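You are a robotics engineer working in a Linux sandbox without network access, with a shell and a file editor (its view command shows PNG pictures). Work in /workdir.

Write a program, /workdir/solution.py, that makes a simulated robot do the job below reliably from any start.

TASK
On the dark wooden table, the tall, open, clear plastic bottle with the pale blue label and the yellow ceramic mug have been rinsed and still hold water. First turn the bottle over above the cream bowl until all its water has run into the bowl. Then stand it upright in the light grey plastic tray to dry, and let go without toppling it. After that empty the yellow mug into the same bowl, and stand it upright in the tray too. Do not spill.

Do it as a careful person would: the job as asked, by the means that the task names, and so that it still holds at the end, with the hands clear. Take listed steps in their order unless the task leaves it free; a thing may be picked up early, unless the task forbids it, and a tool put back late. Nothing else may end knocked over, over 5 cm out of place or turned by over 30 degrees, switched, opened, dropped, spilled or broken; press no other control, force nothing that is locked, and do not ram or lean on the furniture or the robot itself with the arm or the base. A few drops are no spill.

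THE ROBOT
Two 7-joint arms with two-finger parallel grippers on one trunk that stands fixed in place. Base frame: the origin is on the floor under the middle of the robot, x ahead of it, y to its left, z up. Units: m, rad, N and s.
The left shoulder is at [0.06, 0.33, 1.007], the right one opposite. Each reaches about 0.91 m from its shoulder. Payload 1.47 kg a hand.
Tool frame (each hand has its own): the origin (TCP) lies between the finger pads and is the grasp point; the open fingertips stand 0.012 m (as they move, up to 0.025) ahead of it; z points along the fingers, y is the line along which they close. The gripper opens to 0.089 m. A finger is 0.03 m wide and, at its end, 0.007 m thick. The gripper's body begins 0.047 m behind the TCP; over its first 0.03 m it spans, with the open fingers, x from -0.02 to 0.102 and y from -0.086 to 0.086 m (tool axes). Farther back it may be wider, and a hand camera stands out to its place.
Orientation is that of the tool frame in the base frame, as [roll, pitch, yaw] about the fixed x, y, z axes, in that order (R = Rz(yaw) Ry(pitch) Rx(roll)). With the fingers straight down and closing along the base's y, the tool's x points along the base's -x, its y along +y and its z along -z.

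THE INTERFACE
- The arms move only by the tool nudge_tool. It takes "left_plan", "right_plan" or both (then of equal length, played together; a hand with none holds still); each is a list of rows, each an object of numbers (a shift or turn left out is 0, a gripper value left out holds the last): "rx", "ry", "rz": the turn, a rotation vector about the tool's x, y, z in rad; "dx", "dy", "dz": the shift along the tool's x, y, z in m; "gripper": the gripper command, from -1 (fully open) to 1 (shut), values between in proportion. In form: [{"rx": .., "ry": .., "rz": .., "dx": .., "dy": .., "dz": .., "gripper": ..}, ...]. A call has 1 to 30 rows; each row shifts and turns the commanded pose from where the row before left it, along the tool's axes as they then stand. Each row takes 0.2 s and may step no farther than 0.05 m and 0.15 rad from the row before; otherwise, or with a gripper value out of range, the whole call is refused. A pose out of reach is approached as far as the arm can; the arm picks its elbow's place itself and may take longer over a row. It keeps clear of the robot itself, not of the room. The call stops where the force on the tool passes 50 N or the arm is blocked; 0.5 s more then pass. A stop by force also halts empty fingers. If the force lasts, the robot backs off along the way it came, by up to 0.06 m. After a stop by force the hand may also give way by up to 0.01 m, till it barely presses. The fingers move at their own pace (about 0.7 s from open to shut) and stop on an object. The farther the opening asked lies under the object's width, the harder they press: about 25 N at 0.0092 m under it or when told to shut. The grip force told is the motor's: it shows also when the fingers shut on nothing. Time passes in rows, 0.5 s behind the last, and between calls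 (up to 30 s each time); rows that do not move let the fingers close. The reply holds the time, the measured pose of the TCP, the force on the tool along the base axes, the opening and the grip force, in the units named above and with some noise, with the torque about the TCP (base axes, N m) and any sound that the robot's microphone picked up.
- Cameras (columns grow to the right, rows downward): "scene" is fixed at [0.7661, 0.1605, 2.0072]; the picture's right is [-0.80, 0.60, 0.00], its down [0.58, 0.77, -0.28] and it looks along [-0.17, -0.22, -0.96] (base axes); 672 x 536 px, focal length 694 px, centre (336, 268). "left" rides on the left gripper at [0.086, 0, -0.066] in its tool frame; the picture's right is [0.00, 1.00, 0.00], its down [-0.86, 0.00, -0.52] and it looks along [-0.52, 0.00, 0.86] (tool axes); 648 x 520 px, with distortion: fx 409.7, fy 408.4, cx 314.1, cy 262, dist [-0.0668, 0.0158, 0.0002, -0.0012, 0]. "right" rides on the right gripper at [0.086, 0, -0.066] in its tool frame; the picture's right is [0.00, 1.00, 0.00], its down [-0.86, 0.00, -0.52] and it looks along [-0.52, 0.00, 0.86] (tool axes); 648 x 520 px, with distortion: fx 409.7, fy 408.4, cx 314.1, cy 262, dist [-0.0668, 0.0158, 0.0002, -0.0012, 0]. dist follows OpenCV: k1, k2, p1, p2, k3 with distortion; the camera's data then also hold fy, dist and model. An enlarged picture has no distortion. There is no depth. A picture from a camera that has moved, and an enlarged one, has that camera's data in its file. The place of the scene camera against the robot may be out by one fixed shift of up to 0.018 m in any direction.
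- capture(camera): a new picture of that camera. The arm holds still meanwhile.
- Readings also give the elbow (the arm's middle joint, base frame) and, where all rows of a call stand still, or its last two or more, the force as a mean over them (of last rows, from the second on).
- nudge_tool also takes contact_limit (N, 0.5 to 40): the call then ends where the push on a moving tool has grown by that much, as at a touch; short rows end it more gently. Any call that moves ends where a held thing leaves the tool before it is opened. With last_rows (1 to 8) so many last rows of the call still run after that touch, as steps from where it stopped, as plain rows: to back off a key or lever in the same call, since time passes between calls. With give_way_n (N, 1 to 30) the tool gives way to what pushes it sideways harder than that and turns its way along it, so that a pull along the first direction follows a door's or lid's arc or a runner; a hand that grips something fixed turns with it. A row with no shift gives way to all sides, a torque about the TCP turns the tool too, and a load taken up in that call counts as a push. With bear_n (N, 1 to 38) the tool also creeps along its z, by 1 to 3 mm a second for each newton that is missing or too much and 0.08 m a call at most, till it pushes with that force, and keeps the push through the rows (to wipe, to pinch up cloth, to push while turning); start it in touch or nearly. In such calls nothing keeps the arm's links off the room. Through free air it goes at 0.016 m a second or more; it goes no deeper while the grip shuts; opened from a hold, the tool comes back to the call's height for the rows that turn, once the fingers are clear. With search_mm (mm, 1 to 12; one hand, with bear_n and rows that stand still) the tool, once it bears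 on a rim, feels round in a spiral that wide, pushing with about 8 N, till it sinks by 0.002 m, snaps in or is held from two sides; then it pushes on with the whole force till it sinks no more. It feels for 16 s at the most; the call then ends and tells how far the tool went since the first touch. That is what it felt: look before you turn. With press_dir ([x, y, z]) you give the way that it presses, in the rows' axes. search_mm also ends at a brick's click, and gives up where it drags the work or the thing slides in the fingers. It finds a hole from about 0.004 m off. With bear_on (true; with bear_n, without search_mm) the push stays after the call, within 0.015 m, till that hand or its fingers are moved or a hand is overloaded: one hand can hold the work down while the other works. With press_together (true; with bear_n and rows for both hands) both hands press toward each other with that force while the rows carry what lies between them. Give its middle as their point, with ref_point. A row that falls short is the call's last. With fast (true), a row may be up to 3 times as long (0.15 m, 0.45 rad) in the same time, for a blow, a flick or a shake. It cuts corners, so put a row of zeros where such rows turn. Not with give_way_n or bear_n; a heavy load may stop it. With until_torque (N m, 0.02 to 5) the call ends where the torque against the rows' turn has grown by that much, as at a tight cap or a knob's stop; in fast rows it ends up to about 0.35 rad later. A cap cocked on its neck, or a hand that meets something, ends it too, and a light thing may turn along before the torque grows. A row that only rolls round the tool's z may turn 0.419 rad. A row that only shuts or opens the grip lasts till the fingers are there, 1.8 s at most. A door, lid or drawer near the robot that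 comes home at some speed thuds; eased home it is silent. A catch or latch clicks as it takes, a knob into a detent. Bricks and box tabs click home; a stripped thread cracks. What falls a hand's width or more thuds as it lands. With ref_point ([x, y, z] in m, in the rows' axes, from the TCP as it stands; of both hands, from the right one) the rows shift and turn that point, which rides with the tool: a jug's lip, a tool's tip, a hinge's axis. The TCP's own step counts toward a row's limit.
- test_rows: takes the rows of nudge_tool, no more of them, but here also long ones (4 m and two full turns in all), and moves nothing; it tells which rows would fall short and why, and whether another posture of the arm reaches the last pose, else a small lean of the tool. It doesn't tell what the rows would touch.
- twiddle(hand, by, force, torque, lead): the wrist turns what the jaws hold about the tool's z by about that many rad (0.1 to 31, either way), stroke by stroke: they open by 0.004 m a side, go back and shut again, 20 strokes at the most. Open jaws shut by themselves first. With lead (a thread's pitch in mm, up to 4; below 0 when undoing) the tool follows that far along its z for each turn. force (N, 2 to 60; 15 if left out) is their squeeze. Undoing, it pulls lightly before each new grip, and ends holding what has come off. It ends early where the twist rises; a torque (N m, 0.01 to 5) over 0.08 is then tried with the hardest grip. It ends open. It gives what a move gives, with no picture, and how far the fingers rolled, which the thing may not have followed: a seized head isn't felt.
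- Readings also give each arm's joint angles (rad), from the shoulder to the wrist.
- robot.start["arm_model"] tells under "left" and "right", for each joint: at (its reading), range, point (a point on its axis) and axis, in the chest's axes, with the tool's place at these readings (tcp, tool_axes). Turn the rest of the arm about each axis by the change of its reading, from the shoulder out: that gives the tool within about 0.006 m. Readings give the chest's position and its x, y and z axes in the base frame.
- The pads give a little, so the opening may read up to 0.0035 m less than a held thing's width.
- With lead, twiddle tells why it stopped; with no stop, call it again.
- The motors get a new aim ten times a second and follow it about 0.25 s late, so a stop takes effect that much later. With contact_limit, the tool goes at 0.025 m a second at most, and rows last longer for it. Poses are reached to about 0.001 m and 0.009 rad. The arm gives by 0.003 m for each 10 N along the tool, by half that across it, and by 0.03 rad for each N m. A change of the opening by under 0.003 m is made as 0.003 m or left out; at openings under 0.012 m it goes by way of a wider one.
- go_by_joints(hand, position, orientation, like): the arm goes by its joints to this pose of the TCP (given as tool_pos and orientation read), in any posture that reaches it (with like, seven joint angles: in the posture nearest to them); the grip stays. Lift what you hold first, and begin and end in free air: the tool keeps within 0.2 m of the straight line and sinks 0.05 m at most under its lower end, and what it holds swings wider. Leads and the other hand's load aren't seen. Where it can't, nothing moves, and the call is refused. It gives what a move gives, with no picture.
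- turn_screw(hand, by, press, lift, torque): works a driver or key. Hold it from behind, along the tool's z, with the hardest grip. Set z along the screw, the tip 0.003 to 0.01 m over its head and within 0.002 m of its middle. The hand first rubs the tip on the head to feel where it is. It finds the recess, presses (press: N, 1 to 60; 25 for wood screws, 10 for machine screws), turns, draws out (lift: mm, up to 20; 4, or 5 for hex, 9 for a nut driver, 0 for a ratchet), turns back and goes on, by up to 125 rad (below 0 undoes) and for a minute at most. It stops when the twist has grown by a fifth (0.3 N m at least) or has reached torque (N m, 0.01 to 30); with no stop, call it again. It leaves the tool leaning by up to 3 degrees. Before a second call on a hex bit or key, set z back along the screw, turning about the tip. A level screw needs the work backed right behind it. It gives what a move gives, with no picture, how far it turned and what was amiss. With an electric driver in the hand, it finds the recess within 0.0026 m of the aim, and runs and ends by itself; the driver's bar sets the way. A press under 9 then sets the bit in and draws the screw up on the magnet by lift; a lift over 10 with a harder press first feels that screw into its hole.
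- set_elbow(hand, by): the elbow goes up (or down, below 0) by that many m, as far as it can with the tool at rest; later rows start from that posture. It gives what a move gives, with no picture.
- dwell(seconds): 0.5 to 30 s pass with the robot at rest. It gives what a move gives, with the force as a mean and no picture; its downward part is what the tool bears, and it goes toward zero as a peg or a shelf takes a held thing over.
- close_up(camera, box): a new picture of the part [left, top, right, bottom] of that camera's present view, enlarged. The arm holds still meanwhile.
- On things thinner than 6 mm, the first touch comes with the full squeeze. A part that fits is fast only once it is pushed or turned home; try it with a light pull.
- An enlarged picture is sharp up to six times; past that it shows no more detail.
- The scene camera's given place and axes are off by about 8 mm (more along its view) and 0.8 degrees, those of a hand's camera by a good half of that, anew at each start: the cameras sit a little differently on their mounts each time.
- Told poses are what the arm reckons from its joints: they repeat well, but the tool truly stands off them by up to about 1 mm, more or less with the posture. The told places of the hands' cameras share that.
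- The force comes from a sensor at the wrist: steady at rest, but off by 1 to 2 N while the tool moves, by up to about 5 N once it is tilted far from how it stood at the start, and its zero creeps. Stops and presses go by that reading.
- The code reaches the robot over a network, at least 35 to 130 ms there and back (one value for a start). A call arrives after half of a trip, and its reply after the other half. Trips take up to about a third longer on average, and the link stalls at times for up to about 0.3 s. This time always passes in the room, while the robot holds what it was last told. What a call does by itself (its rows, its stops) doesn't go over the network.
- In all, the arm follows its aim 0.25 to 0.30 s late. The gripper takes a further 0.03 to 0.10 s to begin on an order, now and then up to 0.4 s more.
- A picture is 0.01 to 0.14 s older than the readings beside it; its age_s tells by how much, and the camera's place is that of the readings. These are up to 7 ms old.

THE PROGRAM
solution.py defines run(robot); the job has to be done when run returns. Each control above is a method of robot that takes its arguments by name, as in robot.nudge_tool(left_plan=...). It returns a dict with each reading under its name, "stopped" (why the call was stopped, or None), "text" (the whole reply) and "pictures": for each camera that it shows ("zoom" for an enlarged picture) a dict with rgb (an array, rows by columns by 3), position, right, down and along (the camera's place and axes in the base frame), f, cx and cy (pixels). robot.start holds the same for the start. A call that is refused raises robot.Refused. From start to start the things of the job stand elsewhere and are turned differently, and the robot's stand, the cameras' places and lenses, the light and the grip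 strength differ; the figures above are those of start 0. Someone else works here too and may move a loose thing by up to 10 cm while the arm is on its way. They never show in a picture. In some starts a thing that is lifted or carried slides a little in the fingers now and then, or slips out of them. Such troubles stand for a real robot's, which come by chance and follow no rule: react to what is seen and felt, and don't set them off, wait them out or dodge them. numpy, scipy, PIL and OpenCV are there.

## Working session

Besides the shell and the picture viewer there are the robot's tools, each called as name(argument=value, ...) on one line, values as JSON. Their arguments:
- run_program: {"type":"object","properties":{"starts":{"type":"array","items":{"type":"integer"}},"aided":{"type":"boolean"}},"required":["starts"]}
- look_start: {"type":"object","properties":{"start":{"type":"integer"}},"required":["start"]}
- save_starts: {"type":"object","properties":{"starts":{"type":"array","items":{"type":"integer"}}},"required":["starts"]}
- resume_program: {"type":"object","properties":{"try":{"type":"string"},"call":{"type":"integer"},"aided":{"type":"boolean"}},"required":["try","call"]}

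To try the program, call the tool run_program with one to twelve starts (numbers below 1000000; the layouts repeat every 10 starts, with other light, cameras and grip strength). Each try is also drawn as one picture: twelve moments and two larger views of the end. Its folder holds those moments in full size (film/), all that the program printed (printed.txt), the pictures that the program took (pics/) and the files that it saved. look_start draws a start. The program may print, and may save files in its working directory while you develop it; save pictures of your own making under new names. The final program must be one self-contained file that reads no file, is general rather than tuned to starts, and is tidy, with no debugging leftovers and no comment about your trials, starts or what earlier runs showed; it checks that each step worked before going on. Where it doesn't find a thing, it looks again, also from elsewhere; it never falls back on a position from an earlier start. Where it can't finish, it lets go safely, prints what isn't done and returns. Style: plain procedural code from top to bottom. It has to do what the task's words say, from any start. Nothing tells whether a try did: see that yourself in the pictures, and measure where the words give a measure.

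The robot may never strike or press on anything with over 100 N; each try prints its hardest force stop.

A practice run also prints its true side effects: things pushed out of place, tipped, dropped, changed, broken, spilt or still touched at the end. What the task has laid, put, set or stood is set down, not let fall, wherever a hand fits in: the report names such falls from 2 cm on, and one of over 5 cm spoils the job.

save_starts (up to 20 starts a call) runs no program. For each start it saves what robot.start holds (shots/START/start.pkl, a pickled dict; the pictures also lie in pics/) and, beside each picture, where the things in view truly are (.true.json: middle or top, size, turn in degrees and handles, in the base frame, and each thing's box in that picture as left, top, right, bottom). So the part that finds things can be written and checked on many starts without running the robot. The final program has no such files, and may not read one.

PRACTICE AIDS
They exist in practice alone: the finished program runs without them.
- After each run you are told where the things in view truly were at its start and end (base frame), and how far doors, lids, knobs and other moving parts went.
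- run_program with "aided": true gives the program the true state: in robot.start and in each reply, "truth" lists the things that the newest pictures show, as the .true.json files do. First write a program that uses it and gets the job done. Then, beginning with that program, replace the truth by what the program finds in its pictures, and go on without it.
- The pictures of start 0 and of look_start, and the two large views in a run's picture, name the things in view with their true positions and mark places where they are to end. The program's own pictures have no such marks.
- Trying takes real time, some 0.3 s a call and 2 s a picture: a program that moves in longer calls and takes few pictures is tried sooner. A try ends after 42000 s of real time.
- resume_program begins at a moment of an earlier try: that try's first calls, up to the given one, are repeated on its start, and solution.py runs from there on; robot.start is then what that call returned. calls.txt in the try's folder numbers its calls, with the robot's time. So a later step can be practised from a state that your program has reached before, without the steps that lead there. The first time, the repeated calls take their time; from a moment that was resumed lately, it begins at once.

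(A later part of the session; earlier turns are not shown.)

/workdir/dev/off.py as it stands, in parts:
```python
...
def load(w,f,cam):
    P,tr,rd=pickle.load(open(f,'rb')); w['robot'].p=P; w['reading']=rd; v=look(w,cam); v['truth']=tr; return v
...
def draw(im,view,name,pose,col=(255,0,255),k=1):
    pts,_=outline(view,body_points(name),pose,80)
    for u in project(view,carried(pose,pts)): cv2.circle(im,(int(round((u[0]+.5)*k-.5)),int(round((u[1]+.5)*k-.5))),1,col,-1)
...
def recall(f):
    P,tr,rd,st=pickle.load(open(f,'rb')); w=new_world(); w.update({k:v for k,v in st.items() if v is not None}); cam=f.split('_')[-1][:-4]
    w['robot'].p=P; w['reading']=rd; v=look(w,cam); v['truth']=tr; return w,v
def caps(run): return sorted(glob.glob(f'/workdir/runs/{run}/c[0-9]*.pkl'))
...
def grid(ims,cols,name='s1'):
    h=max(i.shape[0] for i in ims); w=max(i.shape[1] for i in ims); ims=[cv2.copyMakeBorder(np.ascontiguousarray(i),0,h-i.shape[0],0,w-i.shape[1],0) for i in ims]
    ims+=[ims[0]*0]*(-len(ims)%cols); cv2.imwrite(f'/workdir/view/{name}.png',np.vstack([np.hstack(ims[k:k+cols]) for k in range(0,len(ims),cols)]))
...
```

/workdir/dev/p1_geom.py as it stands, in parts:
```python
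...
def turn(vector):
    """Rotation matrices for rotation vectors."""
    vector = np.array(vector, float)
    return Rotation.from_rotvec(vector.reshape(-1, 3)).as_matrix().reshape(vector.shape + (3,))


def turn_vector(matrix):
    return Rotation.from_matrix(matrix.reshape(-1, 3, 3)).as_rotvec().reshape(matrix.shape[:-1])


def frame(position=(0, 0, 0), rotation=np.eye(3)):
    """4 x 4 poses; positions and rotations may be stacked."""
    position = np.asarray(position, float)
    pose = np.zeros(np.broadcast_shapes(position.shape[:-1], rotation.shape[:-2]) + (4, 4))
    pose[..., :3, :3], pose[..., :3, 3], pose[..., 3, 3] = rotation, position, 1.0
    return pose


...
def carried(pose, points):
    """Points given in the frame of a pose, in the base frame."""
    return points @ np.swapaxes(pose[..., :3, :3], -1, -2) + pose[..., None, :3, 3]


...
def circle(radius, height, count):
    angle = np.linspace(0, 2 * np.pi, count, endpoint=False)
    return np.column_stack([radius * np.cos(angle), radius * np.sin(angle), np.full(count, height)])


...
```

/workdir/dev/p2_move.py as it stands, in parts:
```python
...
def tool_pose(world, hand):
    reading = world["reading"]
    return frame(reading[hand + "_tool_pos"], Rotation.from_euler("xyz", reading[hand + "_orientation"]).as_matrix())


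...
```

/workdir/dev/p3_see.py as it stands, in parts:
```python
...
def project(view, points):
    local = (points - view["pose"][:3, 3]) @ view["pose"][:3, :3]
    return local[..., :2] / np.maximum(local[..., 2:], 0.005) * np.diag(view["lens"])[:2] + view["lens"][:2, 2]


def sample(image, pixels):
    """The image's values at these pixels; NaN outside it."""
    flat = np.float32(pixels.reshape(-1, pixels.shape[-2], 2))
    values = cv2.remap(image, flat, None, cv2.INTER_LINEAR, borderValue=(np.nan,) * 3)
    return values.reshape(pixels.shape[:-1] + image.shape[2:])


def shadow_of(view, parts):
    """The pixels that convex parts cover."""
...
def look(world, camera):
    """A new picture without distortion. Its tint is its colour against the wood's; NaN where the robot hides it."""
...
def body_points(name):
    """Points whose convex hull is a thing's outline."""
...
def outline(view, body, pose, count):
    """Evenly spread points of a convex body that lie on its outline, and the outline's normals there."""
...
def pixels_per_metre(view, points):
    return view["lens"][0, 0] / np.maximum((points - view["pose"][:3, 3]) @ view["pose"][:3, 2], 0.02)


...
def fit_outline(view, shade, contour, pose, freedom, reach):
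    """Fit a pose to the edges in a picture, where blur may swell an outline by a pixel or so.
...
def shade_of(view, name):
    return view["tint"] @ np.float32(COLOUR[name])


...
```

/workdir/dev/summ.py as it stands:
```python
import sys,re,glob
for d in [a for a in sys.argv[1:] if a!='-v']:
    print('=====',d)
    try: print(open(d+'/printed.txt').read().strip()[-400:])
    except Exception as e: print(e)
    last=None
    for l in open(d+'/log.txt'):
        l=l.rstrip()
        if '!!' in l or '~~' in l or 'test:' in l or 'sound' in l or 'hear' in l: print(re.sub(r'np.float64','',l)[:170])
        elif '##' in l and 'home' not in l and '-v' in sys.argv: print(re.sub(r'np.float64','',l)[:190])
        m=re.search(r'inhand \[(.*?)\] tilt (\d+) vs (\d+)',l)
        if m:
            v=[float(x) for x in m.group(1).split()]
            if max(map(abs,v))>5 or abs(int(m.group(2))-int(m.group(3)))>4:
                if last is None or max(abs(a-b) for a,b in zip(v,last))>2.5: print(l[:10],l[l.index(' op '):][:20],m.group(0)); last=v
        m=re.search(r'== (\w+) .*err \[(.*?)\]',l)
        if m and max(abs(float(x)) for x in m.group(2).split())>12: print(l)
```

run_program(starts=[57,1051,20362,777,5128,314159])

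```text
start 57: the program ran to its end; ended at 193 s after 135 calls; force stops 0; side effects: none; picture: runs/012_start57/film.png
truly, at the start (base frame, m): rubbing alcohol bottle middle [0.816, 0.178, 1.059], turned 179.0 degrees; prep bowl middle [0.766, -0.187, 0.978], turned -66.0 degrees; takeout tray middle [0.59, 0.143, 0.967], turned -107.0 degrees; yellow mug middle [0.62, -0.239, 0.998], turned -90.0 degrees
truly, at the end (base frame, m): rubbing alcohol bottle middle [0.619, 0.183, 1.063], turned -162.0 degrees; prep bowl middle [0.766, -0.187, 0.978], turned -66.0 degrees; takeout tray middle [0.59, 0.143, 0.967], turned -107.0 degrees; yellow mug middle [0.58, 0.088, 1.002], turned -51.0 degrees; iron heat dial middle [0.7, 0.446, 1.063], turned to 0.0 degrees (shut 0.0, open 270.0); steam iron middle [0.697, 0.444, 1.092], turned 22.0 degrees
truly, parts that move: iron heat dial turns from 0 (shut) to 270 (open) degrees: 0 at the start, 0 to 0 on the way, 0 at the end; spray starch bottle trigger turns from 0 (shut) to 20 (open) degrees: -0 at the start, -0 to -0 on the way, -0 at the end
Done: the bottle and the mug are emptied into the bowl and stand in the tray.

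start 1051: the program ran to its end; ended at 193 s after 130 calls; force stops 0; side effects: none; picture: runs/012_start1051/film.png
truly, at the start (base frame, m): rubbing alcohol bottle middle [0.715, 0.22, 1.059], turned 161.0 degrees; prep bowl middle [0.719, -0.155, 0.978], turned 46.0 degrees; takeout tray middle [0.524, 0.172, 0.967], turned -91.0 degrees; yellow mug middle [0.57, -0.189, 0.998], turned -90.0 degrees
truly, at the end (base frame, m): rubbing alcohol bottle middle [0.541, 0.218, 1.063], turned 176.0 degrees; prep bowl middle [0.719, -0.155, 0.978], turned 46.0 degrees; takeout tray middle [0.524, 0.172, 0.967], turned -91.0 degrees; yellow mug middle [0.532, 0.118, 1.002], turned -30.0 degrees; iron heat dial middle [0.65, 0.496, 1.063], turned to 0.0 degrees (shut 0.0, open 270.0); steam iron middle [0.647, 0.494, 1.092], turned 22.0 degrees
truly, parts that move: iron heat dial turns from 0 (shut) to 270 (open) degrees: 0 at the start, 0 to 0 on the way, 0 at the end; spray starch bottle trigger turns from 0 (shut) to 20 (open) degrees: -0 at the start, -0 to -0 on the way, -0 at the end
Done: the bottle and the mug are emptied into the bowl and stand in the tray.

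start 20362: the program ran to its end; ended at 190 s after 130 calls; force stops 0; side effects: none; picture: runs/012_start20362/film.png
truly, at the start (base frame, m): rubbing alcohol bottle middle [0.716, 0.295, 1.059], turned -173.0 degrees; prep bowl middle [0.662, -0.064, 0.978], turned -59.0 degrees; takeout tray middle [0.52, 0.22, 0.967], turned -90.0 degrees; yellow mug middle [0.52, -0.139, 0.998], turned -90.0 degrees; iron heat dial middle [0.6, 0.546, 1.063], turned to 0.0 degrees (shut 0.0, open 270.0); steam iron middle [0.597, 0.544, 1.092], turned 22.0 degrees
truly, at the end (base frame, m): rubbing alcohol bottle middle [0.536, 0.271, 1.063], turned -155.0 degrees; prep bowl middle [0.662, -0.064, 0.978], turned -59.0 degrees; takeout tray middle [0.52, 0.22, 0.967], turned -90.0 degrees; yellow mug middle [0.533, 0.171, 1.002], turned -30.0 degrees; iron heat dial middle [0.6, 0.546, 1.063], turned to 0.0 degrees (shut 0.0, open 270.0); steam iron middle [0.597, 0.544, 1.092], turned 22.0 degrees
truly, parts that move: iron heat dial turns from 0 (shut) to 270 (open) degrees: 0 at the start, 0 to 0 on the way, 0 at the end; spray starch bottle trigger turns from 0 (shut) to 20 (open) degrees: -0 at the start, -0 to -0 on the way, -0 at the end
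Done: the bottle and the mug are emptied into the bowl and stand in the tray.

start 777: the program ran to its end; ended at 192 s after 133 calls; force stops 0; side effects: none; picture: runs/012_start777/film.png
truly, at the start (base frame, m): rubbing alcohol bottle middle [0.816, 0.178, 1.059], turned 179.0 degrees; prep bowl middle [0.766, -0.187, 0.978], turned -66.0 degrees; takeout tray middle [0.59, 0.143, 0.967], turned -107.0 degrees; yellow mug middle [0.62, -0.239, 0.998], turned -90.0 degrees
truly, at the end (base frame, m): rubbing alcohol bottle middle [0.615, 0.181, 1.063], turned -158.0 degrees; prep bowl middle [0.766, -0.187, 0.978], turned -66.0 degrees; takeout tray middle [0.59, 0.143, 0.967], turned -107.0 degrees; yellow mug middle [0.581, 0.09, 1.002], turned -48.0 degrees; iron heat dial middle [0.7, 0.446, 1.063], turned to 0.0 degrees (shut 0.0, open 270.0); steam iron middle [0.697, 0.444, 1.092], turned 22.0 degrees
truly, parts that move: iron heat dial turns from 0 (shut) to 270 (open) degrees: 0 at the start, 0 to 0 on the way, 0 at the end; spray starch bottle trigger turns from 0 (shut) to 20 (open) degrees: -0 at the start, -0 to -0 on the way, -0 at the end
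Done: the bottle and the mug are emptied into the bowl and stand in the tray.

start 5128: the program ran to its end; ended at 193 s after 132 calls; force stops 0; side effects: none; picture: runs/012_start5128/film.png
truly, at the start (base frame, m): rubbing alcohol bottle middle [0.678, 0.338, 1.059], turned 5.0 degrees; prep bowl middle [0.74, -0.128, 0.978], turned -92.0 degrees; takeout tray middle [0.571, 0.166, 0.967], turned -102.0 degrees; yellow mug middle [0.62, -0.189, 0.998], turned -90.0 degrees
truly, at the end (base frame, m): rubbing alcohol bottle middle [0.598, 0.215, 1.063], turned 5.0 degrees; prep bowl middle [0.74, -0.128, 0.978], turned -92.0 degrees; takeout tray middle [0.571, 0.166, 0.967], turned -102.0 degrees; yellow mug middle [0.569, 0.115, 1.002], turned -37.0 degrees; iron heat dial middle [0.7, 0.496, 1.063], turned to 0.0 degrees (shut 0.0, open 270.0)
truly, parts that move: iron heat dial turns from 0 (shut) to 270 (open) degrees: 0 at the start, 0 to 0 on the way, 0 at the end; spray starch bottle trigger turns from 0 (shut) to 20 (open) degrees: -0 at the start, -0 to -0 on the way, -0 at the end
Done: the bottle and the mug are emptied into the bowl and stand in the tray.

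start 314159: the program ran to its end; ended at 249 s after 169 calls; force stops 0; side effects: none; picture: runs/012_start314159/film.png
truly, at the start (base frame, m): rubbing alcohol bottle middle [0.782, 0.212, 1.059], turned 72.0 degrees; prep bowl middle [0.808, -0.234, 0.978], turned 122.0 degrees; takeout tray middle [0.589, 0.212, 0.967], turned -79.0 degrees; yellow mug middle [0.62, -0.189, 0.998], turned -90.0 degrees
truly, at the end (base frame, m): rubbing alcohol bottle middle [0.592, 0.262, 1.063], turned 80.0 degrees; prep bowl middle [0.808, -0.234, 0.978], turned 122.0 degrees; takeout tray middle [0.589, 0.212, 0.967], turned -79.0 degrees; yellow mug middle [0.605, 0.159, 1.002], turned -23.0 degrees; iron heat dial middle [0.7, 0.496, 1.063], turned to 0.0 degrees (shut 0.0, open 270.0)
truly, parts that move: iron heat dial turns from 0 (shut) to 270 (open) degrees: 0 at the start, 0 to 0 on the way, 0 at the end; spray starch bottle trigger turns from 0 (shut) to 20 (open) degrees: -0 at the start, -0 to -0 on the way, -0 at the end
Done: the bottle and the mug are emptied into the bowl and stand in the tray.
```

```bash
cd /workdir; cp solution.py dev/good_012.py; python dev/summ.py runs/012_start* | grep -v "^Done"; grep -h "op 0.0[57]" runs/012_start*/log.txt | grep -o "op [0-9.]* [0-9.]*" | awk '{print $2}' | sort | uniq -c | tr '\n' ';'
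```

```text
===== runs/012_start1051
  ~~ water bottle True {'bottle': (0.014500000000000008)}
  ~~ water bottle True {'bottle': (0.014500000000000008)}
  ~~ water mug True {'bottle': (0.014500000000000008), 'mug': (0.024000000000000014)}
  ~~ water mug True {'bottle': (0.014500000000000008), 'mug': (0.022500000000000013)}
===== runs/012_start20362
  ~~ water bottle True {'bottle': (0.014000000000000007)}
  ~~ water bottle True {'bottle': (0.014000000000000007)}
  ~~ water mug True {'bottle': (0.014000000000000007), 'mug': (0.027000000000000017)}
  ~~ water mug True {'bottle': (0.014000000000000007), 'mug': (0.027000000000000017)}
===== runs/012_start314159
  !! plan_pour ['left', 'bottle'] the left arm has no clear way
  !! pour ['left', 'bottle'] the left arm has no clear way
  ~~ water bottle True {'bottle': (0.016000000000000007)}
  ~~ water bottle True {'bottle': (0.016500000000000008)}
  ~~ water mug True {'bottle': (0.016500000000000008), 'mug': (0.027000000000000017)}
  ~~ water mug True {'bottle': (0.016500000000000008), 'mug': (0.027000000000000017)}
===== runs/012_start5128
  ~~ water bottle True {'bottle': (0.014500000000000008)}
  ~~ water bottle True {'bottle': (0.014500000000000008)}
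  ~~ water mug True {'bottle': (0.014500000000000008), 'mug': (0.023500000000000014)}
  ~~ water mug True {'bottle': (0.014500000000000008), 'mug': (0.023500000000000014)}
===== runs/012_start57
  ~~ water bottle True {'bottle': (0.015000000000000008)}
  ~~ water bottle True {'bottle': (0.014500000000000008)}
  ~~ water mug True {'bottle': (0.014500000000000008), 'mug': (0.026500000000000017)}
  ~~ water mug True {'bottle': (0.014500000000000008), 'mug': (0.024500000000000015)}
===== runs/012_start777
  ~~ water bottle True {'bottle': (0.014000000000000007)}
  ~~ water bottle True {'bottle': (0.014000000000000007)}
  ~~ water mug True {'bottle': (0.014000000000000007), 'mug': (0.023500000000000014)}
  ~~ water mug True {'bottle': (0.014000000000000007), 'mug': (0.023500000000000014)}
      6 0.0576;     15 0.0581;      5 0.0583;      7 0.0584;      4 0.0587;     21 0.0588;     13 0.0589;     17 0.0592;      9 0.0597;      4 0.0771;      5 0.0781;     56 0.0783;     15 0.0784;     10 0.0785;
```

```bash
cd /workdir/dev; grep -H "stopped in row" ../runs/012_start*/log.txt | awk '{print $1,$3,$4,$6,$7,$8,$9}' | sed 's/.*012_//' | tr '\n' ';'; cat > t27.py <<'E'
from off import *
ims=[]
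for run in sys.argv[1:]:
    got={}
    for f in caps(run):
        P,tr,rd,st=pickle.load(open(f,'rb')); cam=f.split('_')[-1][:-4]
        if cam in st['held']: got.setdefault(st['held'][cam],[]).append(f)
    for n,fs in got.items():
        for f in (fs[0],fs[-1]):
            w,v=recall(f); cam=v['camera']; im=v['rgb'][...,::-1].copy(); draw(im,v,n,tool_pose(w,cam)@w['hold']); ims.append(cv2.resize(im,None,fx=0.5,fy=0.5,interpolation=cv2.INTER_AREA))
grid(ims,4)
E
python t27.py 012_start57 012_start1051 012_start20362 012_start5128
```

```text
start1051/log.txt: t105 l [0.543 0.221 1.055] q[;start1051/log.txt:117 r 20 0.126 1.021] q[ 0.7;start20362/log.txt: t104 l [0.539 0.276 1.054] q[;start20362/log.txt:117 r 20 0.179 1.021] q[ 0.7;start314159/log.txt: t76 l [ 0.601 -0. 1.05;start314159/log.txt:103 r 20 0.263 1.055] q[ 0.9;start314159/log.txt:156 r 20 0.164 1.022] q[ 0.8;start5128/log.txt: t107 l [0.597 0.215 1.054] q[;start5128/log.txt:119 r 20 0.126 1.022] q[ 0.8;start57/log.txt: t105 l [0.622 0.183 1.054] q[;start57/log.txt:118 r 20 0.102 1.024] q[ 0.8;start777/log.txt: t104 l [0.619 0.185 1.057] q[;start777/log.txt:120 r 20 0.103 1.021] q[ 0.8;
```

View /workdir/view/s1.png

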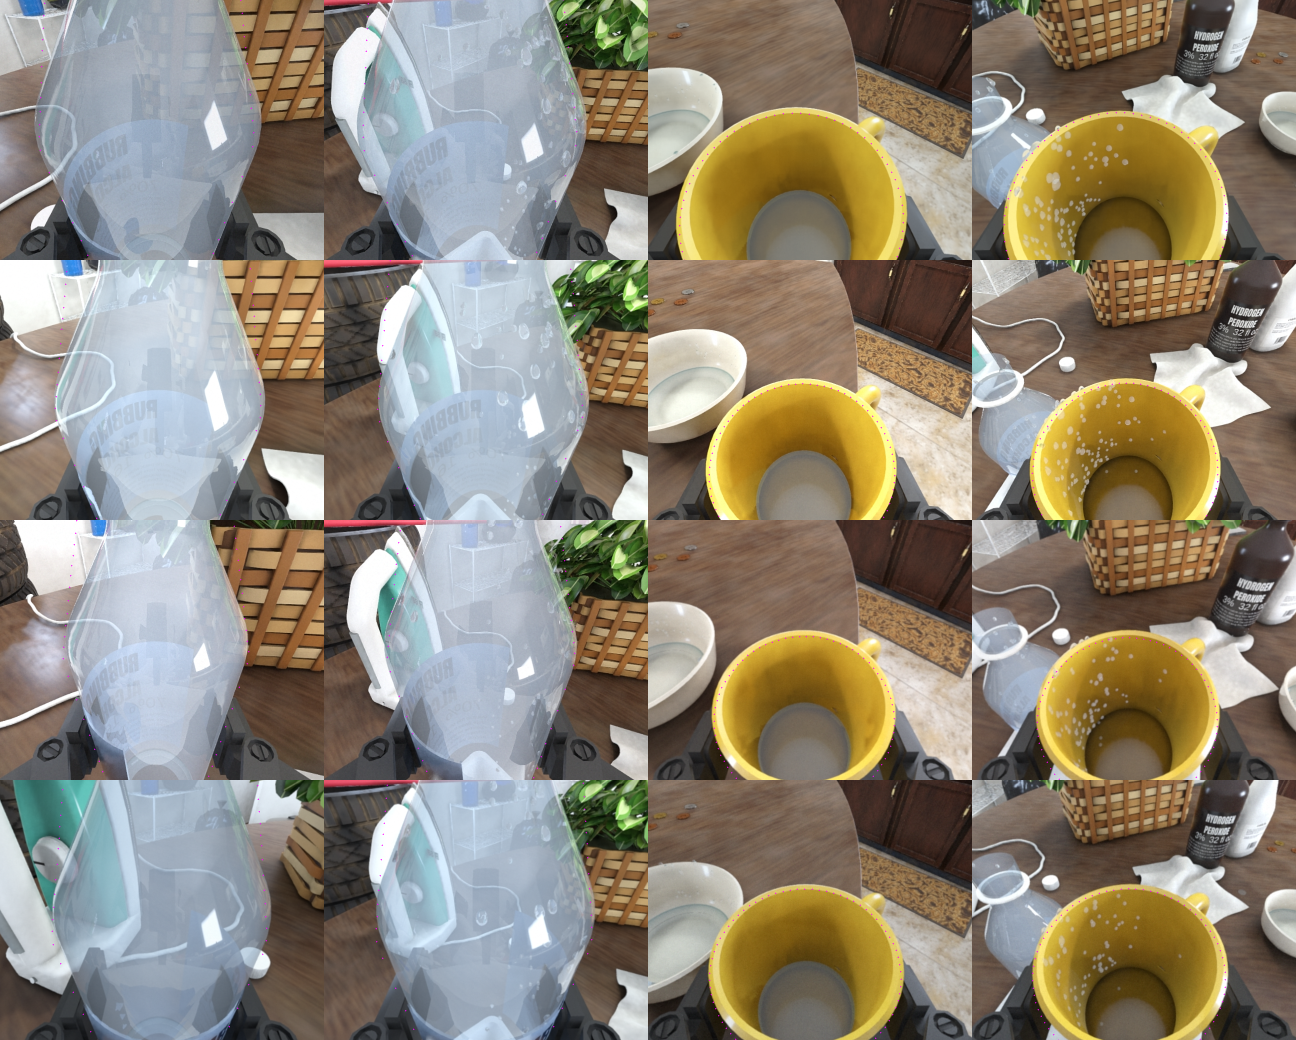

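```bash
cd /workdir/dev; cat > t28.py <<'E'
from off import *
ims=[]
for run in ['012_start1051']:
    fs=[f for f in caps(run) if (lambda st,cam: st['held'].get(cam)=='mug')(pickle.load(open(f,'rb'))[3],f.split('_')[-1][:-4])]
    for f in (fs[0],fs[-2],fs[-1]):
        w,v=recall(f); ims.append(cv2.resize(v['rgb'][330:520,210:430,::-1],None,fx=2,fy=2,interpolation=cv2.INTER_CUBIC))
grid(ims,3)
E
python t28.py
```

```text
(no output)
```

View /workdir/view/s1.png

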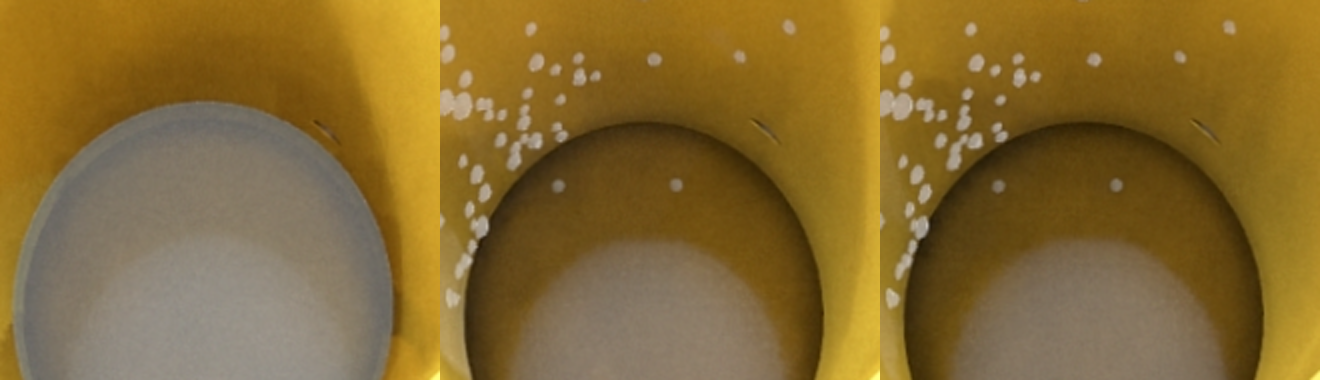

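```bash
cd /workdir/dev; cat > t29.py <<'E'
import off
from off import *
import collections
MODE=sys.argv[1]
def held_shade(view,name,tool,hold):
    if name=='mug' or MODE=='blue': return shade_of(view,name)
    inside=shadow_of(view,[carried(tool@hold,body_points(name))])>0
    own=np.nanmedian(view['tint'][inside],0)
    return 1-0.7*np.log(np.linalg.norm(view['tint']-own,axis=2)/0.25+1)
def held_pose(view,name,tool,hold):
    body=carried(hold,body_points(name)); shade=held_shade(view,name,tool,hold)
    x,z,pitch=np.mgrid[-0.04:0.041:0.004,-0.015:0.016:0.002,-0.4:0.41:0.05].reshape(3,-1)
    fits=[]
    for p in np.unique(pitch):
        turned=tool@frame(rotation=turn([0,p,0])); points,normals=outline(view,body,turned,150)
        shifts=np.column_stack([x,0*x,z])[pitch==p]@tool[:3,:3].T
        placed=carried(turned,points)+shifts[:,None]
        pixels=project(view,placed); offset=(1+0.0012*pixels_per_metre(view,placed))[...,None]*normals
        step=np.clip(sample(shade,pixels-offset)-sample(shade,pixels+offset),-0.3,0.4)
        scores=np.nansum(step,1)/np.maximum(np.isfinite(step).sum(1),40)
        fits.append((scores.max(),frame(shifts[scores.argmax()])@turned))
    out=[]
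    for s,g in sorted(fits,key=lambda f:-f[0])[:3]:
        pose,iv,ag=fit_outline(view,shade,lambda pose:outline(view,body,pose,240),g,np.diag([.01,0,.01,0,.1,0])[[0,2,4]],0.003)
        out.append((ag*min(1,iv/0.25),iv,np.linalg.inv(tool)@pose@hold))
    return max(out,key=lambda o:o[0])
rng=np.random.default_rng(0); R=collections.defaultdict(list); ims=[]
for run in sorted(glob.glob('/workdir/runs/012_start*')):
    for f in caps(run.split('/')[-1]):
        P,tr,rd,st=pickle.load(open(f,'rb')); cam=f.split('_')[-1][:-4]
        if cam not in st['held']: continue
        n=st['held'][cam]; w,_=recall(f); v=look(dict(w,held={}),cam); tool=tool_pose(w,cam)
        belief=frame([rng.uniform(-.025,.025),0,rng.uniform(-.008,.008)],turn([0,rng.uniform(-.25,.25),0]))@w['hold']
        t=time.time(); ag,iv,H=held_pose(v,n,tool,belief); D=H@np.linalg.inv(w['hold'])
        R[n].append((ag,iv,D[0,3]*1000,D[2,3]*1000,np.degrees(turn_vector(D[:3,:3])[1]),time.time()-t))
        im=v['rgb'][...,::-1].copy(); im[np.isnan(v['tint'][...,0])]//=2
        for u in project(v,carried(tool@H,outline(v,body_points(n),tool@H,200)[0])): cv2.circle(im,tuple(int(x) for x in u),3,(255,0,255),-1)
        ims.append((ag,cv2.resize(im,None,fx=0.5,fy=0.5,interpolation=cv2.INTER_AREA)))
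np.set_printoptions(precision=2)
for n in R:
    a=np.array(R[n]); print(MODE,n,len(a),'cols: sure in_view dx dz pitch time'); print(np.percentile(a,[0,10,50,90,100],axis=0))
ims.sort(key=lambda i:i[0]); grid([i[1] for i in ims[:8]],4,'s_'+MODE)
E
python t29.py blue > /tmp/a.txt 2>&1 & python t29.py near > /tmp/b.txt 2>&1; wait; cat /tmp/a.txt; head -7 /tmp/b.txt
```

```text
blue bottle 32 cols: sure in_view dx dz pitch time
[[  0.44   0.17 -45.17 -28.32 -37.02   0.13]
 [  0.46   0.21   2.44 -26.28 -34.17   0.13]
 [  0.61   0.23   5.45 -15.22 -16.26   0.14]
 [  0.68   0.37   8.79   7.1    8.98   0.14]
 [  0.72   0.52  11.51  27.92  33.45   0.15]]
blue mug 24 cols: sure in_view dx dz pitch time
[[ 0.8   0.3  -4.25  1.56 -4.63  0.11]
 [ 0.94  0.33 -3.71  2.75 -2.41  0.12]
 [ 0.99  0.39 -2.48  4.97  3.67  0.13]
 [ 1.    0.46 -0.26  9.67 36.58  0.14]
 [ 1.    0.52  0.57 12.84 49.    0.15]]
near bottle 32 cols: sure in_view dx dz pitch time
[[  0.38   0.2  -21.2  -27.92 -36.31   0.14]
 [  0.52   0.21  -8.35 -25.24 -32.87   0.14]
 [  0.68   0.26   2.35 -12.49 -15.94   0.15]
 [  0.76   0.46   8.05   5.67   6.07   0.16]
 [  0.84   0.62  13.51  25.02  30.     0.17]]
near mug 24 cols: sure in_view dx dz pitch time
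```

View /workdir/view/s_near.png

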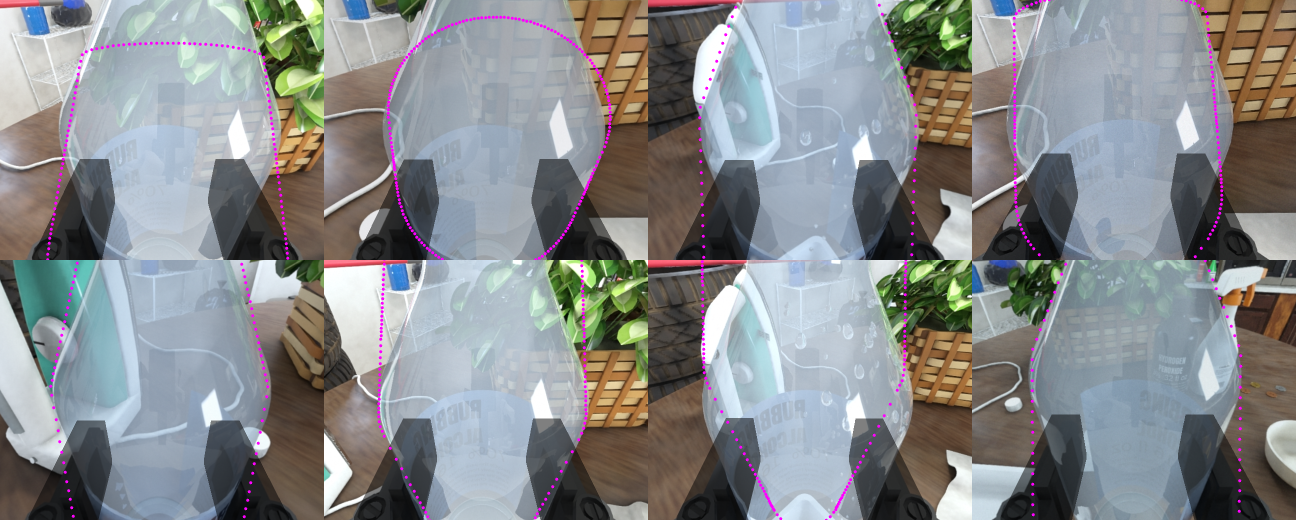

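```bash
cd /workdir/dev; rm -f /workdir/runs/00[6-9]*/pics/*.png; df -h /workdir | tail -1
```

```text
/dev/vda        252G  3.0G   79G   4% /
```

run_program(starts=[100,203,304,405,506,611,722,833,944,1255])

```text
start 100: the program ran to its end; ended at 244 s after 167 calls; force stops 0; side effects: none; picture: runs/013_start100/film.png
truly, at the start (base frame, m): rubbing alcohol bottle middle [0.725, 0.214, 1.059], turned -16.0 degrees; prep bowl middle [0.782, -0.203, 0.978], turned -51.0 degrees; takeout tray middle [0.528, 0.168, 0.967], turned 12.0 degrees; yellow mug middle [0.57, -0.189, 0.998], turned -90.0 degrees; iron heat dial middle [0.65, 0.496, 1.063], turned to 0.0 degrees (shut 0.0, open 270.0)
truly, at the end (base frame, m): rubbing alcohol bottle middle [0.574, 0.194, 1.063], turned -32.0 degrees; prep bowl middle [0.782, -0.203, 0.978], turned -51.0 degrees; takeout tray middle [0.528, 0.168, 0.967], turned 12.0 degrees; yellow mug middle [0.502, 0.15, 1.002], turned -31.0 degrees; iron heat dial middle [0.65, 0.496, 1.063], turned to 0.0 degrees (shut 0.0, open 270.0); steam iron middle [0.647, 0.495, 1.092], turned 22.0 degrees
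truly, parts that move: iron heat dial turns from 0 (shut) to 270 (open) degrees: 0 at the start, 0 to 0 on the way, 0 at the end; spray starch bottle trigger turns from 0 (shut) to 20 (open) degrees: -0 at the start, -0 to -0 on the way, -0 at the end
Done: the bottle and the mug are emptied into the bowl and stand in the tray.

start 203: the program ran to its end; ended at 196 s after 133 calls; force stops 0; side effects: none; picture: runs/013_start203/film.png
truly, at the start (base frame, m): rubbing alcohol bottle middle [0.677, -0.026, 1.059], turned -109.0 degrees; prep bowl middle [0.734, -0.218, 0.978], turned -173.0 degrees; takeout tray middle [0.533, 0.22, 0.967], turned -121.0 degrees; yellow mug middle [0.57, -0.189, 0.998], turned -90.0 degrees
truly, at the end (base frame, m): rubbing alcohol bottle middle [0.571, 0.259, 1.063], turned -84.0 degrees; prep bowl middle [0.734, -0.218, 0.978], turned -173.0 degrees; takeout tray middle [0.533, 0.22, 0.967], turned -121.0 degrees; yellow mug middle [0.516, 0.175, 1.002], turned -58.0 degrees; iron heat dial middle [0.65, 0.496, 1.063], turned to 0.0 degrees (shut 0.0, open 270.0); steam iron middle [0.647, 0.495, 1.092], turned 22.0 degrees
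truly, parts that move: iron heat dial turns from 0 (shut) to 270 (open) degrees: 0 at the start, 0 to 0 on the way, 0 at the end; spray starch bottle trigger turns from 0 (shut) to 20 (open) degrees: -0 at the start, -0 to -0 on the way, -0 at the end
Done: the bottle and the mug are emptied into the bowl and stand in the tray.

start 304: the program ran to its end; ended at 199 s after 131 calls; force stops 0; side effects: none; picture: runs/013_start304/film.png
truly, at the start (base frame, m): rubbing alcohol bottle middle [0.78, 0.226, 1.059], turned -109.0 degrees; prep bowl middle [0.729, -0.146, 0.978], turned -148.0 degrees; takeout tray middle [0.536, 0.222, 0.967], turned 100.0 degrees; yellow mug middle [0.57, -0.189, 0.998], turned -90.0 degrees
truly, at the end (base frame, m): rubbing alcohol bottle middle [0.544, 0.273, 1.063], turned -78.0 degrees; prep bowl middle [0.729, -0.146, 0.978], turned -148.0 degrees; takeout tray middle [0.536, 0.222, 0.967], turned 100.0 degrees; yellow mug middle [0.554, 0.169, 1.002], turned -23.0 degrees; iron heat dial middle [0.65, 0.496, 1.063], turned to 0.0 degrees (shut 0.0, open 270.0); steam iron middle [0.647, 0.494, 1.092], turned 22.0 degrees
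truly, parts that move: iron heat dial turns from 0 (shut) to 270 (open) degrees: 0 at the start, 0 to 0 on the way, 0 at the end; spray starch bottle trigger turns from 0 (shut) to 20 (open) degrees: -0 at the start, -0 to -0 on the way, -0 at the end
Done: the bottle and the mug are emptied into the bowl and stand in the tray.

start 405: the program ran to its end; ended at 241 s after 170 calls; force stops 0; side effects: none; picture: runs/013_start405/film.png
truly, at the start (base frame, m): rubbing alcohol bottle middle [0.796, 0.197, 1.059], turned 72.0 degrees; prep bowl middle [0.772, -0.244, 0.978], turned 59.0 degrees; takeout tray middle [0.553, 0.135, 0.967], turned 82.0 degrees; yellow mug middle [0.62, -0.239, 0.998], turned -90.0 degrees
truly, at the end (base frame, m): rubbing alcohol bottle middle [0.573, 0.185, 1.063], turned 83.0 degrees; prep bowl middle [0.772, -0.244, 0.978], turned 59.0 degrees; takeout tray middle [0.553, 0.135, 0.967], turned 82.0 degrees; yellow mug middle [0.55, 0.084, 1.002], turned -37.0 degrees; iron heat dial middle [0.7, 0.446, 1.063], turned to 0.0 degrees (shut 0.0, open 270.0); steam iron middle [0.697, 0.444, 1.092], turned 22.0 degrees
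truly, parts that move: iron heat dial turns from 0 (shut) to 270 (open) degrees: 0 at the start, 0 to 0 on the way, 0 at the end; spray starch bottle trigger turns from 0 (shut) to 20 (open) degrees: -0 at the start, -0 to -0 on the way, -0 at the end
Done: the bottle and the mug are emptied into the bowl and stand in the tray.

start 506: the program ran to its end; ended at 207 s after 132 calls; force stops 0; side effects: none; picture: runs/013_start506/film.png
truly, at the start (base frame, m): rubbing alcohol bottle middle [0.775, 0.289, 1.059], turned 36.0 degrees; prep bowl middle [0.729, -0.111, 0.978], turned -64.0 degrees; takeout tray middle [0.529, 0.258, 0.967], turned 14.0 degrees; yellow mug middle [0.57, -0.139, 0.998], turned -90.0 degrees
truly, at the end (base frame, m): rubbing alcohol bottle middle [0.575, 0.27, 1.063], turned 13.0 degrees; prep bowl middle [0.729, -0.111, 0.978], turned -64.0 degrees; takeout tray middle [0.529, 0.258, 0.967], turned 14.0 degrees; yellow mug middle [0.501, 0.241, 1.002], turned -23.0 degrees; iron heat dial middle [0.65, 0.546, 1.063], turned to 0.0 degrees (shut 0.0, open 270.0)
truly, parts that move: iron heat dial turns from 0 (shut) to 270 (open) degrees: 0 at the start, 0 to 0 on the way, 0 at the end; spray starch bottle trigger turns from 0 (shut) to 20 (open) degrees: -0 at the start, -0 to -0 on the way, -0 at the end
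Done: the bottle and the mug are emptied into the bowl and stand in the tray.

start 611: the program ran to its end; ended at 199 s after 133 calls; force stops 0; side effects: none; picture: runs/013_start611/film.png
truly, at the start (base frame, m): rubbing alcohol bottle middle [0.715, 0.22, 1.059], turned 161.0 degrees; prep bowl middle [0.719, -0.155, 0.978], turned 46.0 degrees; takeout tray middle [0.524, 0.172, 0.967], turned -91.0 degrees; yellow mug middle [0.57, -0.189, 0.998], turned -90.0 degrees
truly, at the end (base frame, m): rubbing alcohol bottle middle [0.54, 0.223, 1.063], turned 168.0 degrees; prep bowl middle [0.719, -0.155, 0.978], turned 46.0 degrees; takeout tray middle [0.524, 0.172, 0.967], turned -91.0 degrees; yellow mug middle [0.532, 0.12, 1.002], turned -30.0 degrees; iron heat dial middle [0.65, 0.496, 1.063], turned to 0.0 degrees (shut 0.0, open 270.0); steam iron middle [0.647, 0.494, 1.092], turned 22.0 degrees
truly, parts that move: iron heat dial turns from 0 (shut) to 270 (open) degrees: 0 at the start, 0 to 0 on the way, 0 at the end; spray starch bottle trigger turns from 0 (shut) to 20 (open) degrees: -0 at the start, -0 to -0 on the way, -0 at the end
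Done: the bottle and the mug are emptied into the bowl and stand in the tray.

start 722: the program ran to its end; ended at 199 s after 133 calls; force stops 0; side effects: none; picture: runs/013_start722/film.png
truly, at the start (base frame, m): rubbing alcohol bottle middle [0.716, 0.295, 1.059], turned -173.0 degrees; prep bowl middle [0.662, -0.064, 0.978], turned -59.0 degrees; takeout tray middle [0.52, 0.22, 0.967], turned -90.0 degrees; yellow mug middle [0.52, -0.139, 0.998], turned -90.0 degrees
truly, at the end (base frame, m): rubbing alcohol bottle middle [0.53, 0.271, 1.063], turned -179.0 degrees; prep bowl middle [0.662, -0.064, 0.978], turned -59.0 degrees; takeout tray middle [0.52, 0.22, 0.967], turned -90.0 degrees; yellow mug middle [0.525, 0.172, 1.002], turned -32.0 degrees; iron heat dial middle [0.6, 0.546, 1.063], turned to 0.0 degrees (shut 0.0, open 270.0); steam iron middle [0.597, 0.544, 1.092], turned 22.0 degrees
truly, parts that move: iron heat dial turns from 0 (shut) to 270 (open) degrees: 0 at the start, 0 to 0 on the way, 0 at the end; spray starch bottle trigger turns from 0 (shut) to 20 (open) degrees: -0 at the start, -0 to -0 on the way, -0 at the end
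Done: the bottle and the mug are emptied into the bowl and stand in the tray.

start 833: the program ran to its end; ended at 202 s after 131 calls; force stops 0; side effects: none; picture: runs/013_start833/film.png
truly, at the start (base frame, m): rubbing alcohol bottle middle [0.677, -0.026, 1.059], turned -109.0 degrees; prep bowl middle [0.734, -0.218, 0.978], turned -173.0 degrees; takeout tray middle [0.533, 0.22, 0.967], turned -121.0 degrees; yellow mug middle [0.57, -0.189, 0.998], turned -90.0 degrees
truly, at the end (base frame, m): rubbing alcohol bottle middle [0.57, 0.256, 1.063], turned -79.0 degrees; prep bowl middle [0.734, -0.218, 0.978], turned -173.0 degrees; takeout tray middle [0.533, 0.22, 0.967], turned -121.0 degrees; yellow mug middle [0.513, 0.173, 1.002], turned -53.0 degrees; iron heat dial middle [0.65, 0.496, 1.063], turned to 0.0 degrees (shut 0.0, open 270.0); steam iron middle [0.647, 0.495, 1.092], turned 22.0 degrees
truly, parts that move: iron heat dial turns from 0 (shut) to 270 (open) degrees: 0 at the start, 0 to 0 on the way, 0 at the end; spray starch bottle trigger turns from 0 (shut) to 20 (open) degrees: -0 at the start, -0 to -0 on the way, -0 at the end
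Done: the bottle and the mug are emptied into the bowl and stand in the tray.

start 944: the program ran to its end; ended at 199 s after 131 calls; force stops 0; side effects: none; picture: runs/013_start944/film.png
truly, at the start (base frame, m): rubbing alcohol bottle middle [0.78, 0.226, 1.059], turned -109.0 degrees; prep bowl middle [0.729, -0.146, 0.978], turned -148.0 degrees; takeout tray middle [0.536, 0.222, 0.967], turned 100.0 degrees; yellow mug middle [0.57, -0.189, 0.998], turned -90.0 degrees
truly, at the end (base frame, m): rubbing alcohol bottle middle [0.542, 0.274, 1.063], turned -83.0 degrees; prep bowl middle [0.729, -0.146, 0.978], turned -148.0 degrees; takeout tray middle [0.536, 0.222, 0.967], turned 100.0 degrees; yellow mug middle [0.556, 0.172, 1.002], turned -22.0 degrees; iron heat dial middle [0.65, 0.496, 1.063], turned to 0.0 degrees (shut 0.0, open 270.0); steam iron middle [0.647, 0.495, 1.092], turned 22.0 degrees
truly, parts that move: iron heat dial turns from 0 (shut) to 270 (open) degrees: 0 at the start, 0 to 0 on the way, 0 at the end; spray starch bottle trigger turns from 0 (shut) to 20 (open) degrees: -0 at the start, -0 to -0 on the way, -0 at the end
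Done: the bottle and the mug are emptied into the bowl and stand in the tray.

start 1255: the program ran to its end; ended at 243 s after 167 calls; force stops 0; side effects: none; picture: runs/013_start1255/film.png
truly, at the start (base frame, m): rubbing alcohol bottle middle [0.796, 0.197, 1.059], turned 72.0 degrees; prep bowl middle [0.772, -0.244, 0.978], turned 59.0 degrees; takeout tray middle [0.553, 0.135, 0.967], turned 82.0 degrees; yellow mug middle [0.62, -0.239, 0.998], turned -90.0 degrees
truly, at the end (base frame, m): rubbing alcohol bottle middle [0.579, 0.183, 1.063], turned 82.0 degrees; prep bowl middle [0.772, -0.244, 0.978], turned 59.0 degrees; takeout tray middle [0.553, 0.135, 0.967], turned 82.0 degrees; yellow mug middle [0.553, 0.08, 1.002], turned -42.0 degrees; iron heat dial middle [0.7, 0.446, 1.063], turned to 0.0 degrees (shut 0.0, open 270.0); steam iron middle [0.697, 0.444, 1.092], turned 22.0 degrees
truly, parts that move: iron heat dial turns from 0 (shut) to 270 (open) degrees: 0 at the start, 0 to 0 on the way, 0 at the end; spray starch bottle trigger turns from 0 (shut) to 20 (open) degrees: -0 at the start, -0 to -0 on the way, -0 at the end
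Done: the bottle and the mug are emptied into the bowl and stand in the tray.
```

```bash
cd /workdir; python dev/summ.py runs/013_start* | grep -v "^Done\|True\|no clear way"; for d in runs/013_start*; do echo -n "${d##*start}: "; grep "stopped in row" $d/log.txt | sed -E 's/.* (1\.[0-9]+) *\] q.*op ([0-9.]+) ([0-9.]+).*/\1 \2 \3/' | tr '\n' '|'; grep "~~" $d/log.txt | tail -1 | sed -E 's/np.float64//g; s/0000+[0-9]*//g'; done; cd dev; cat > t30.py <<'E'
# last view of the bowl and its surroundings in each run: stray drops
from off import *
ims=[]
for run in sorted(glob.glob('/workdir/runs/'+sys.argv[1]+'_start*')):
    f=[f for f in caps(run.split('/')[-1]) if 'scene' in f][-1]; w,v=recall(f)
    X,Y=np.meshgrid(np.linspace(0.16,-0.16,260),np.linspace(0.16,-0.16,260),indexing='ij')
    P=np.dstack([X,Y,0*X])+w['things']['bowl'][:3,3]
    ims.append(np.uint8(np.nan_to_num(sample(np.float32(v['rgb']),project(v,P))))[...,::-1])
grid(ims,5)
E
python t30.py 013
```

```text
===== runs/013_start100
===== runs/013_start1255
===== runs/013_start203
===== runs/013_start304
===== runs/013_start405
===== runs/013_start506
===== runs/013_start611
===== runs/013_start722
===== runs/013_start833
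===== runs/013_start944
100: 1.051 0.0575 27.5|1.054 0.0589 26.7|1.021 0.0784 27.3|  ~~ water mug True {'bottle': (0.018), 'mug': (0.025)}
1255: 1.053 0.0576 25.8|1.059 0.0576 24.7|1.022 0.0778 23.2|  ~~ water mug True {'bottle': (0.014), 'mug': (0.023)}
203: 1.054 0.0589 22.6|1.022 0.0777 22.3|  ~~ water mug True {'bottle': (0.014), 'mug': (0.0225)}
304: 1.054 0.0579 26.4|1.02 0.0784 28.1|  ~~ water mug True {'bottle': (0.017), 'mug': (0.024)}
405: 1.05 0.0576 26.9|1.054 0.0576 26.6|1.021 0.0783 27.9|  ~~ water mug True {'bottle': (0.017), 'mug': (0.0245)}
506: 1.054 0.0592 27.1|1.021 0.0784 27.9|  ~~ water mug True {'bottle': (0.0135), 'mug': (0.022)}
611: 1.054 0.058 26.3|1.022 0.0785 27.7|  ~~ water mug True {'bottle': (0.014), 'mug': (0.022)}
722: 1.055 0.0581 22.3|1.022 0.0783 27.3|  ~~ water mug True {'bottle': (0.016), 'mug': (0.0255)}
833: 1.054 0.0588 26.0|1.022 0.0784 27.4|  ~~ water mug True {'bottle': (0.017), 'mug': (0.0245)}
944: 1.058 0.0573 25.7|1.021 0.0784 27.7|  ~~ water mug True {'bottle': (0.0205), 'mug': (0.027)}
```

View /workdir/view/s1.png

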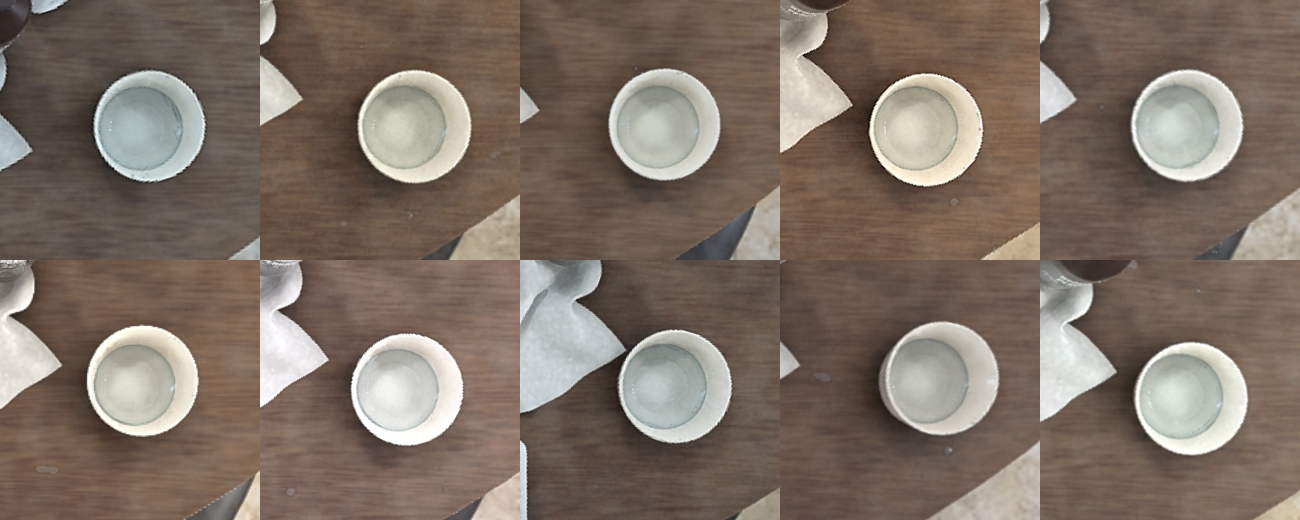

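```bash
cd /workdir/dev; cat > t31.py <<'E'
from off import *
ims=[]
for run in sys.argv[1:]:
    log=open(f'/workdir/runs/{run}/log.txt').read().split('\n'); done=[int(l.split()[-1]) for l in log if '** pour done' in l]; st=[int(l.split()[-1]) for l in log if '** stand_in_tray done' in l]
    F=[(int(f.split('/')[-1][1:4]),f) for f in caps(run) if 'scene' in f]
    for after in (done[0],st[0],done[1],st[1]):
        f=[f for n,f in F if n>after][0]; w,v=recall(f)
        X,Y=np.meshgrid(np.linspace(0.12,-0.2,300),np.linspace(0.2,-0.12,300),indexing='ij')
        P=np.dstack([X,Y,0*X])+w['things']['bowl'][:3,3]
        ims.append(np.uint8(np.clip(np.nan_to_num(sample(np.float32(v['rgb']),project(v,P)))*1.6-40,0,255))[...,::-1])
grid(ims,4)
E
python t31.py 013_start506 013_start833 013_start1255
```

```text
(no output)
```

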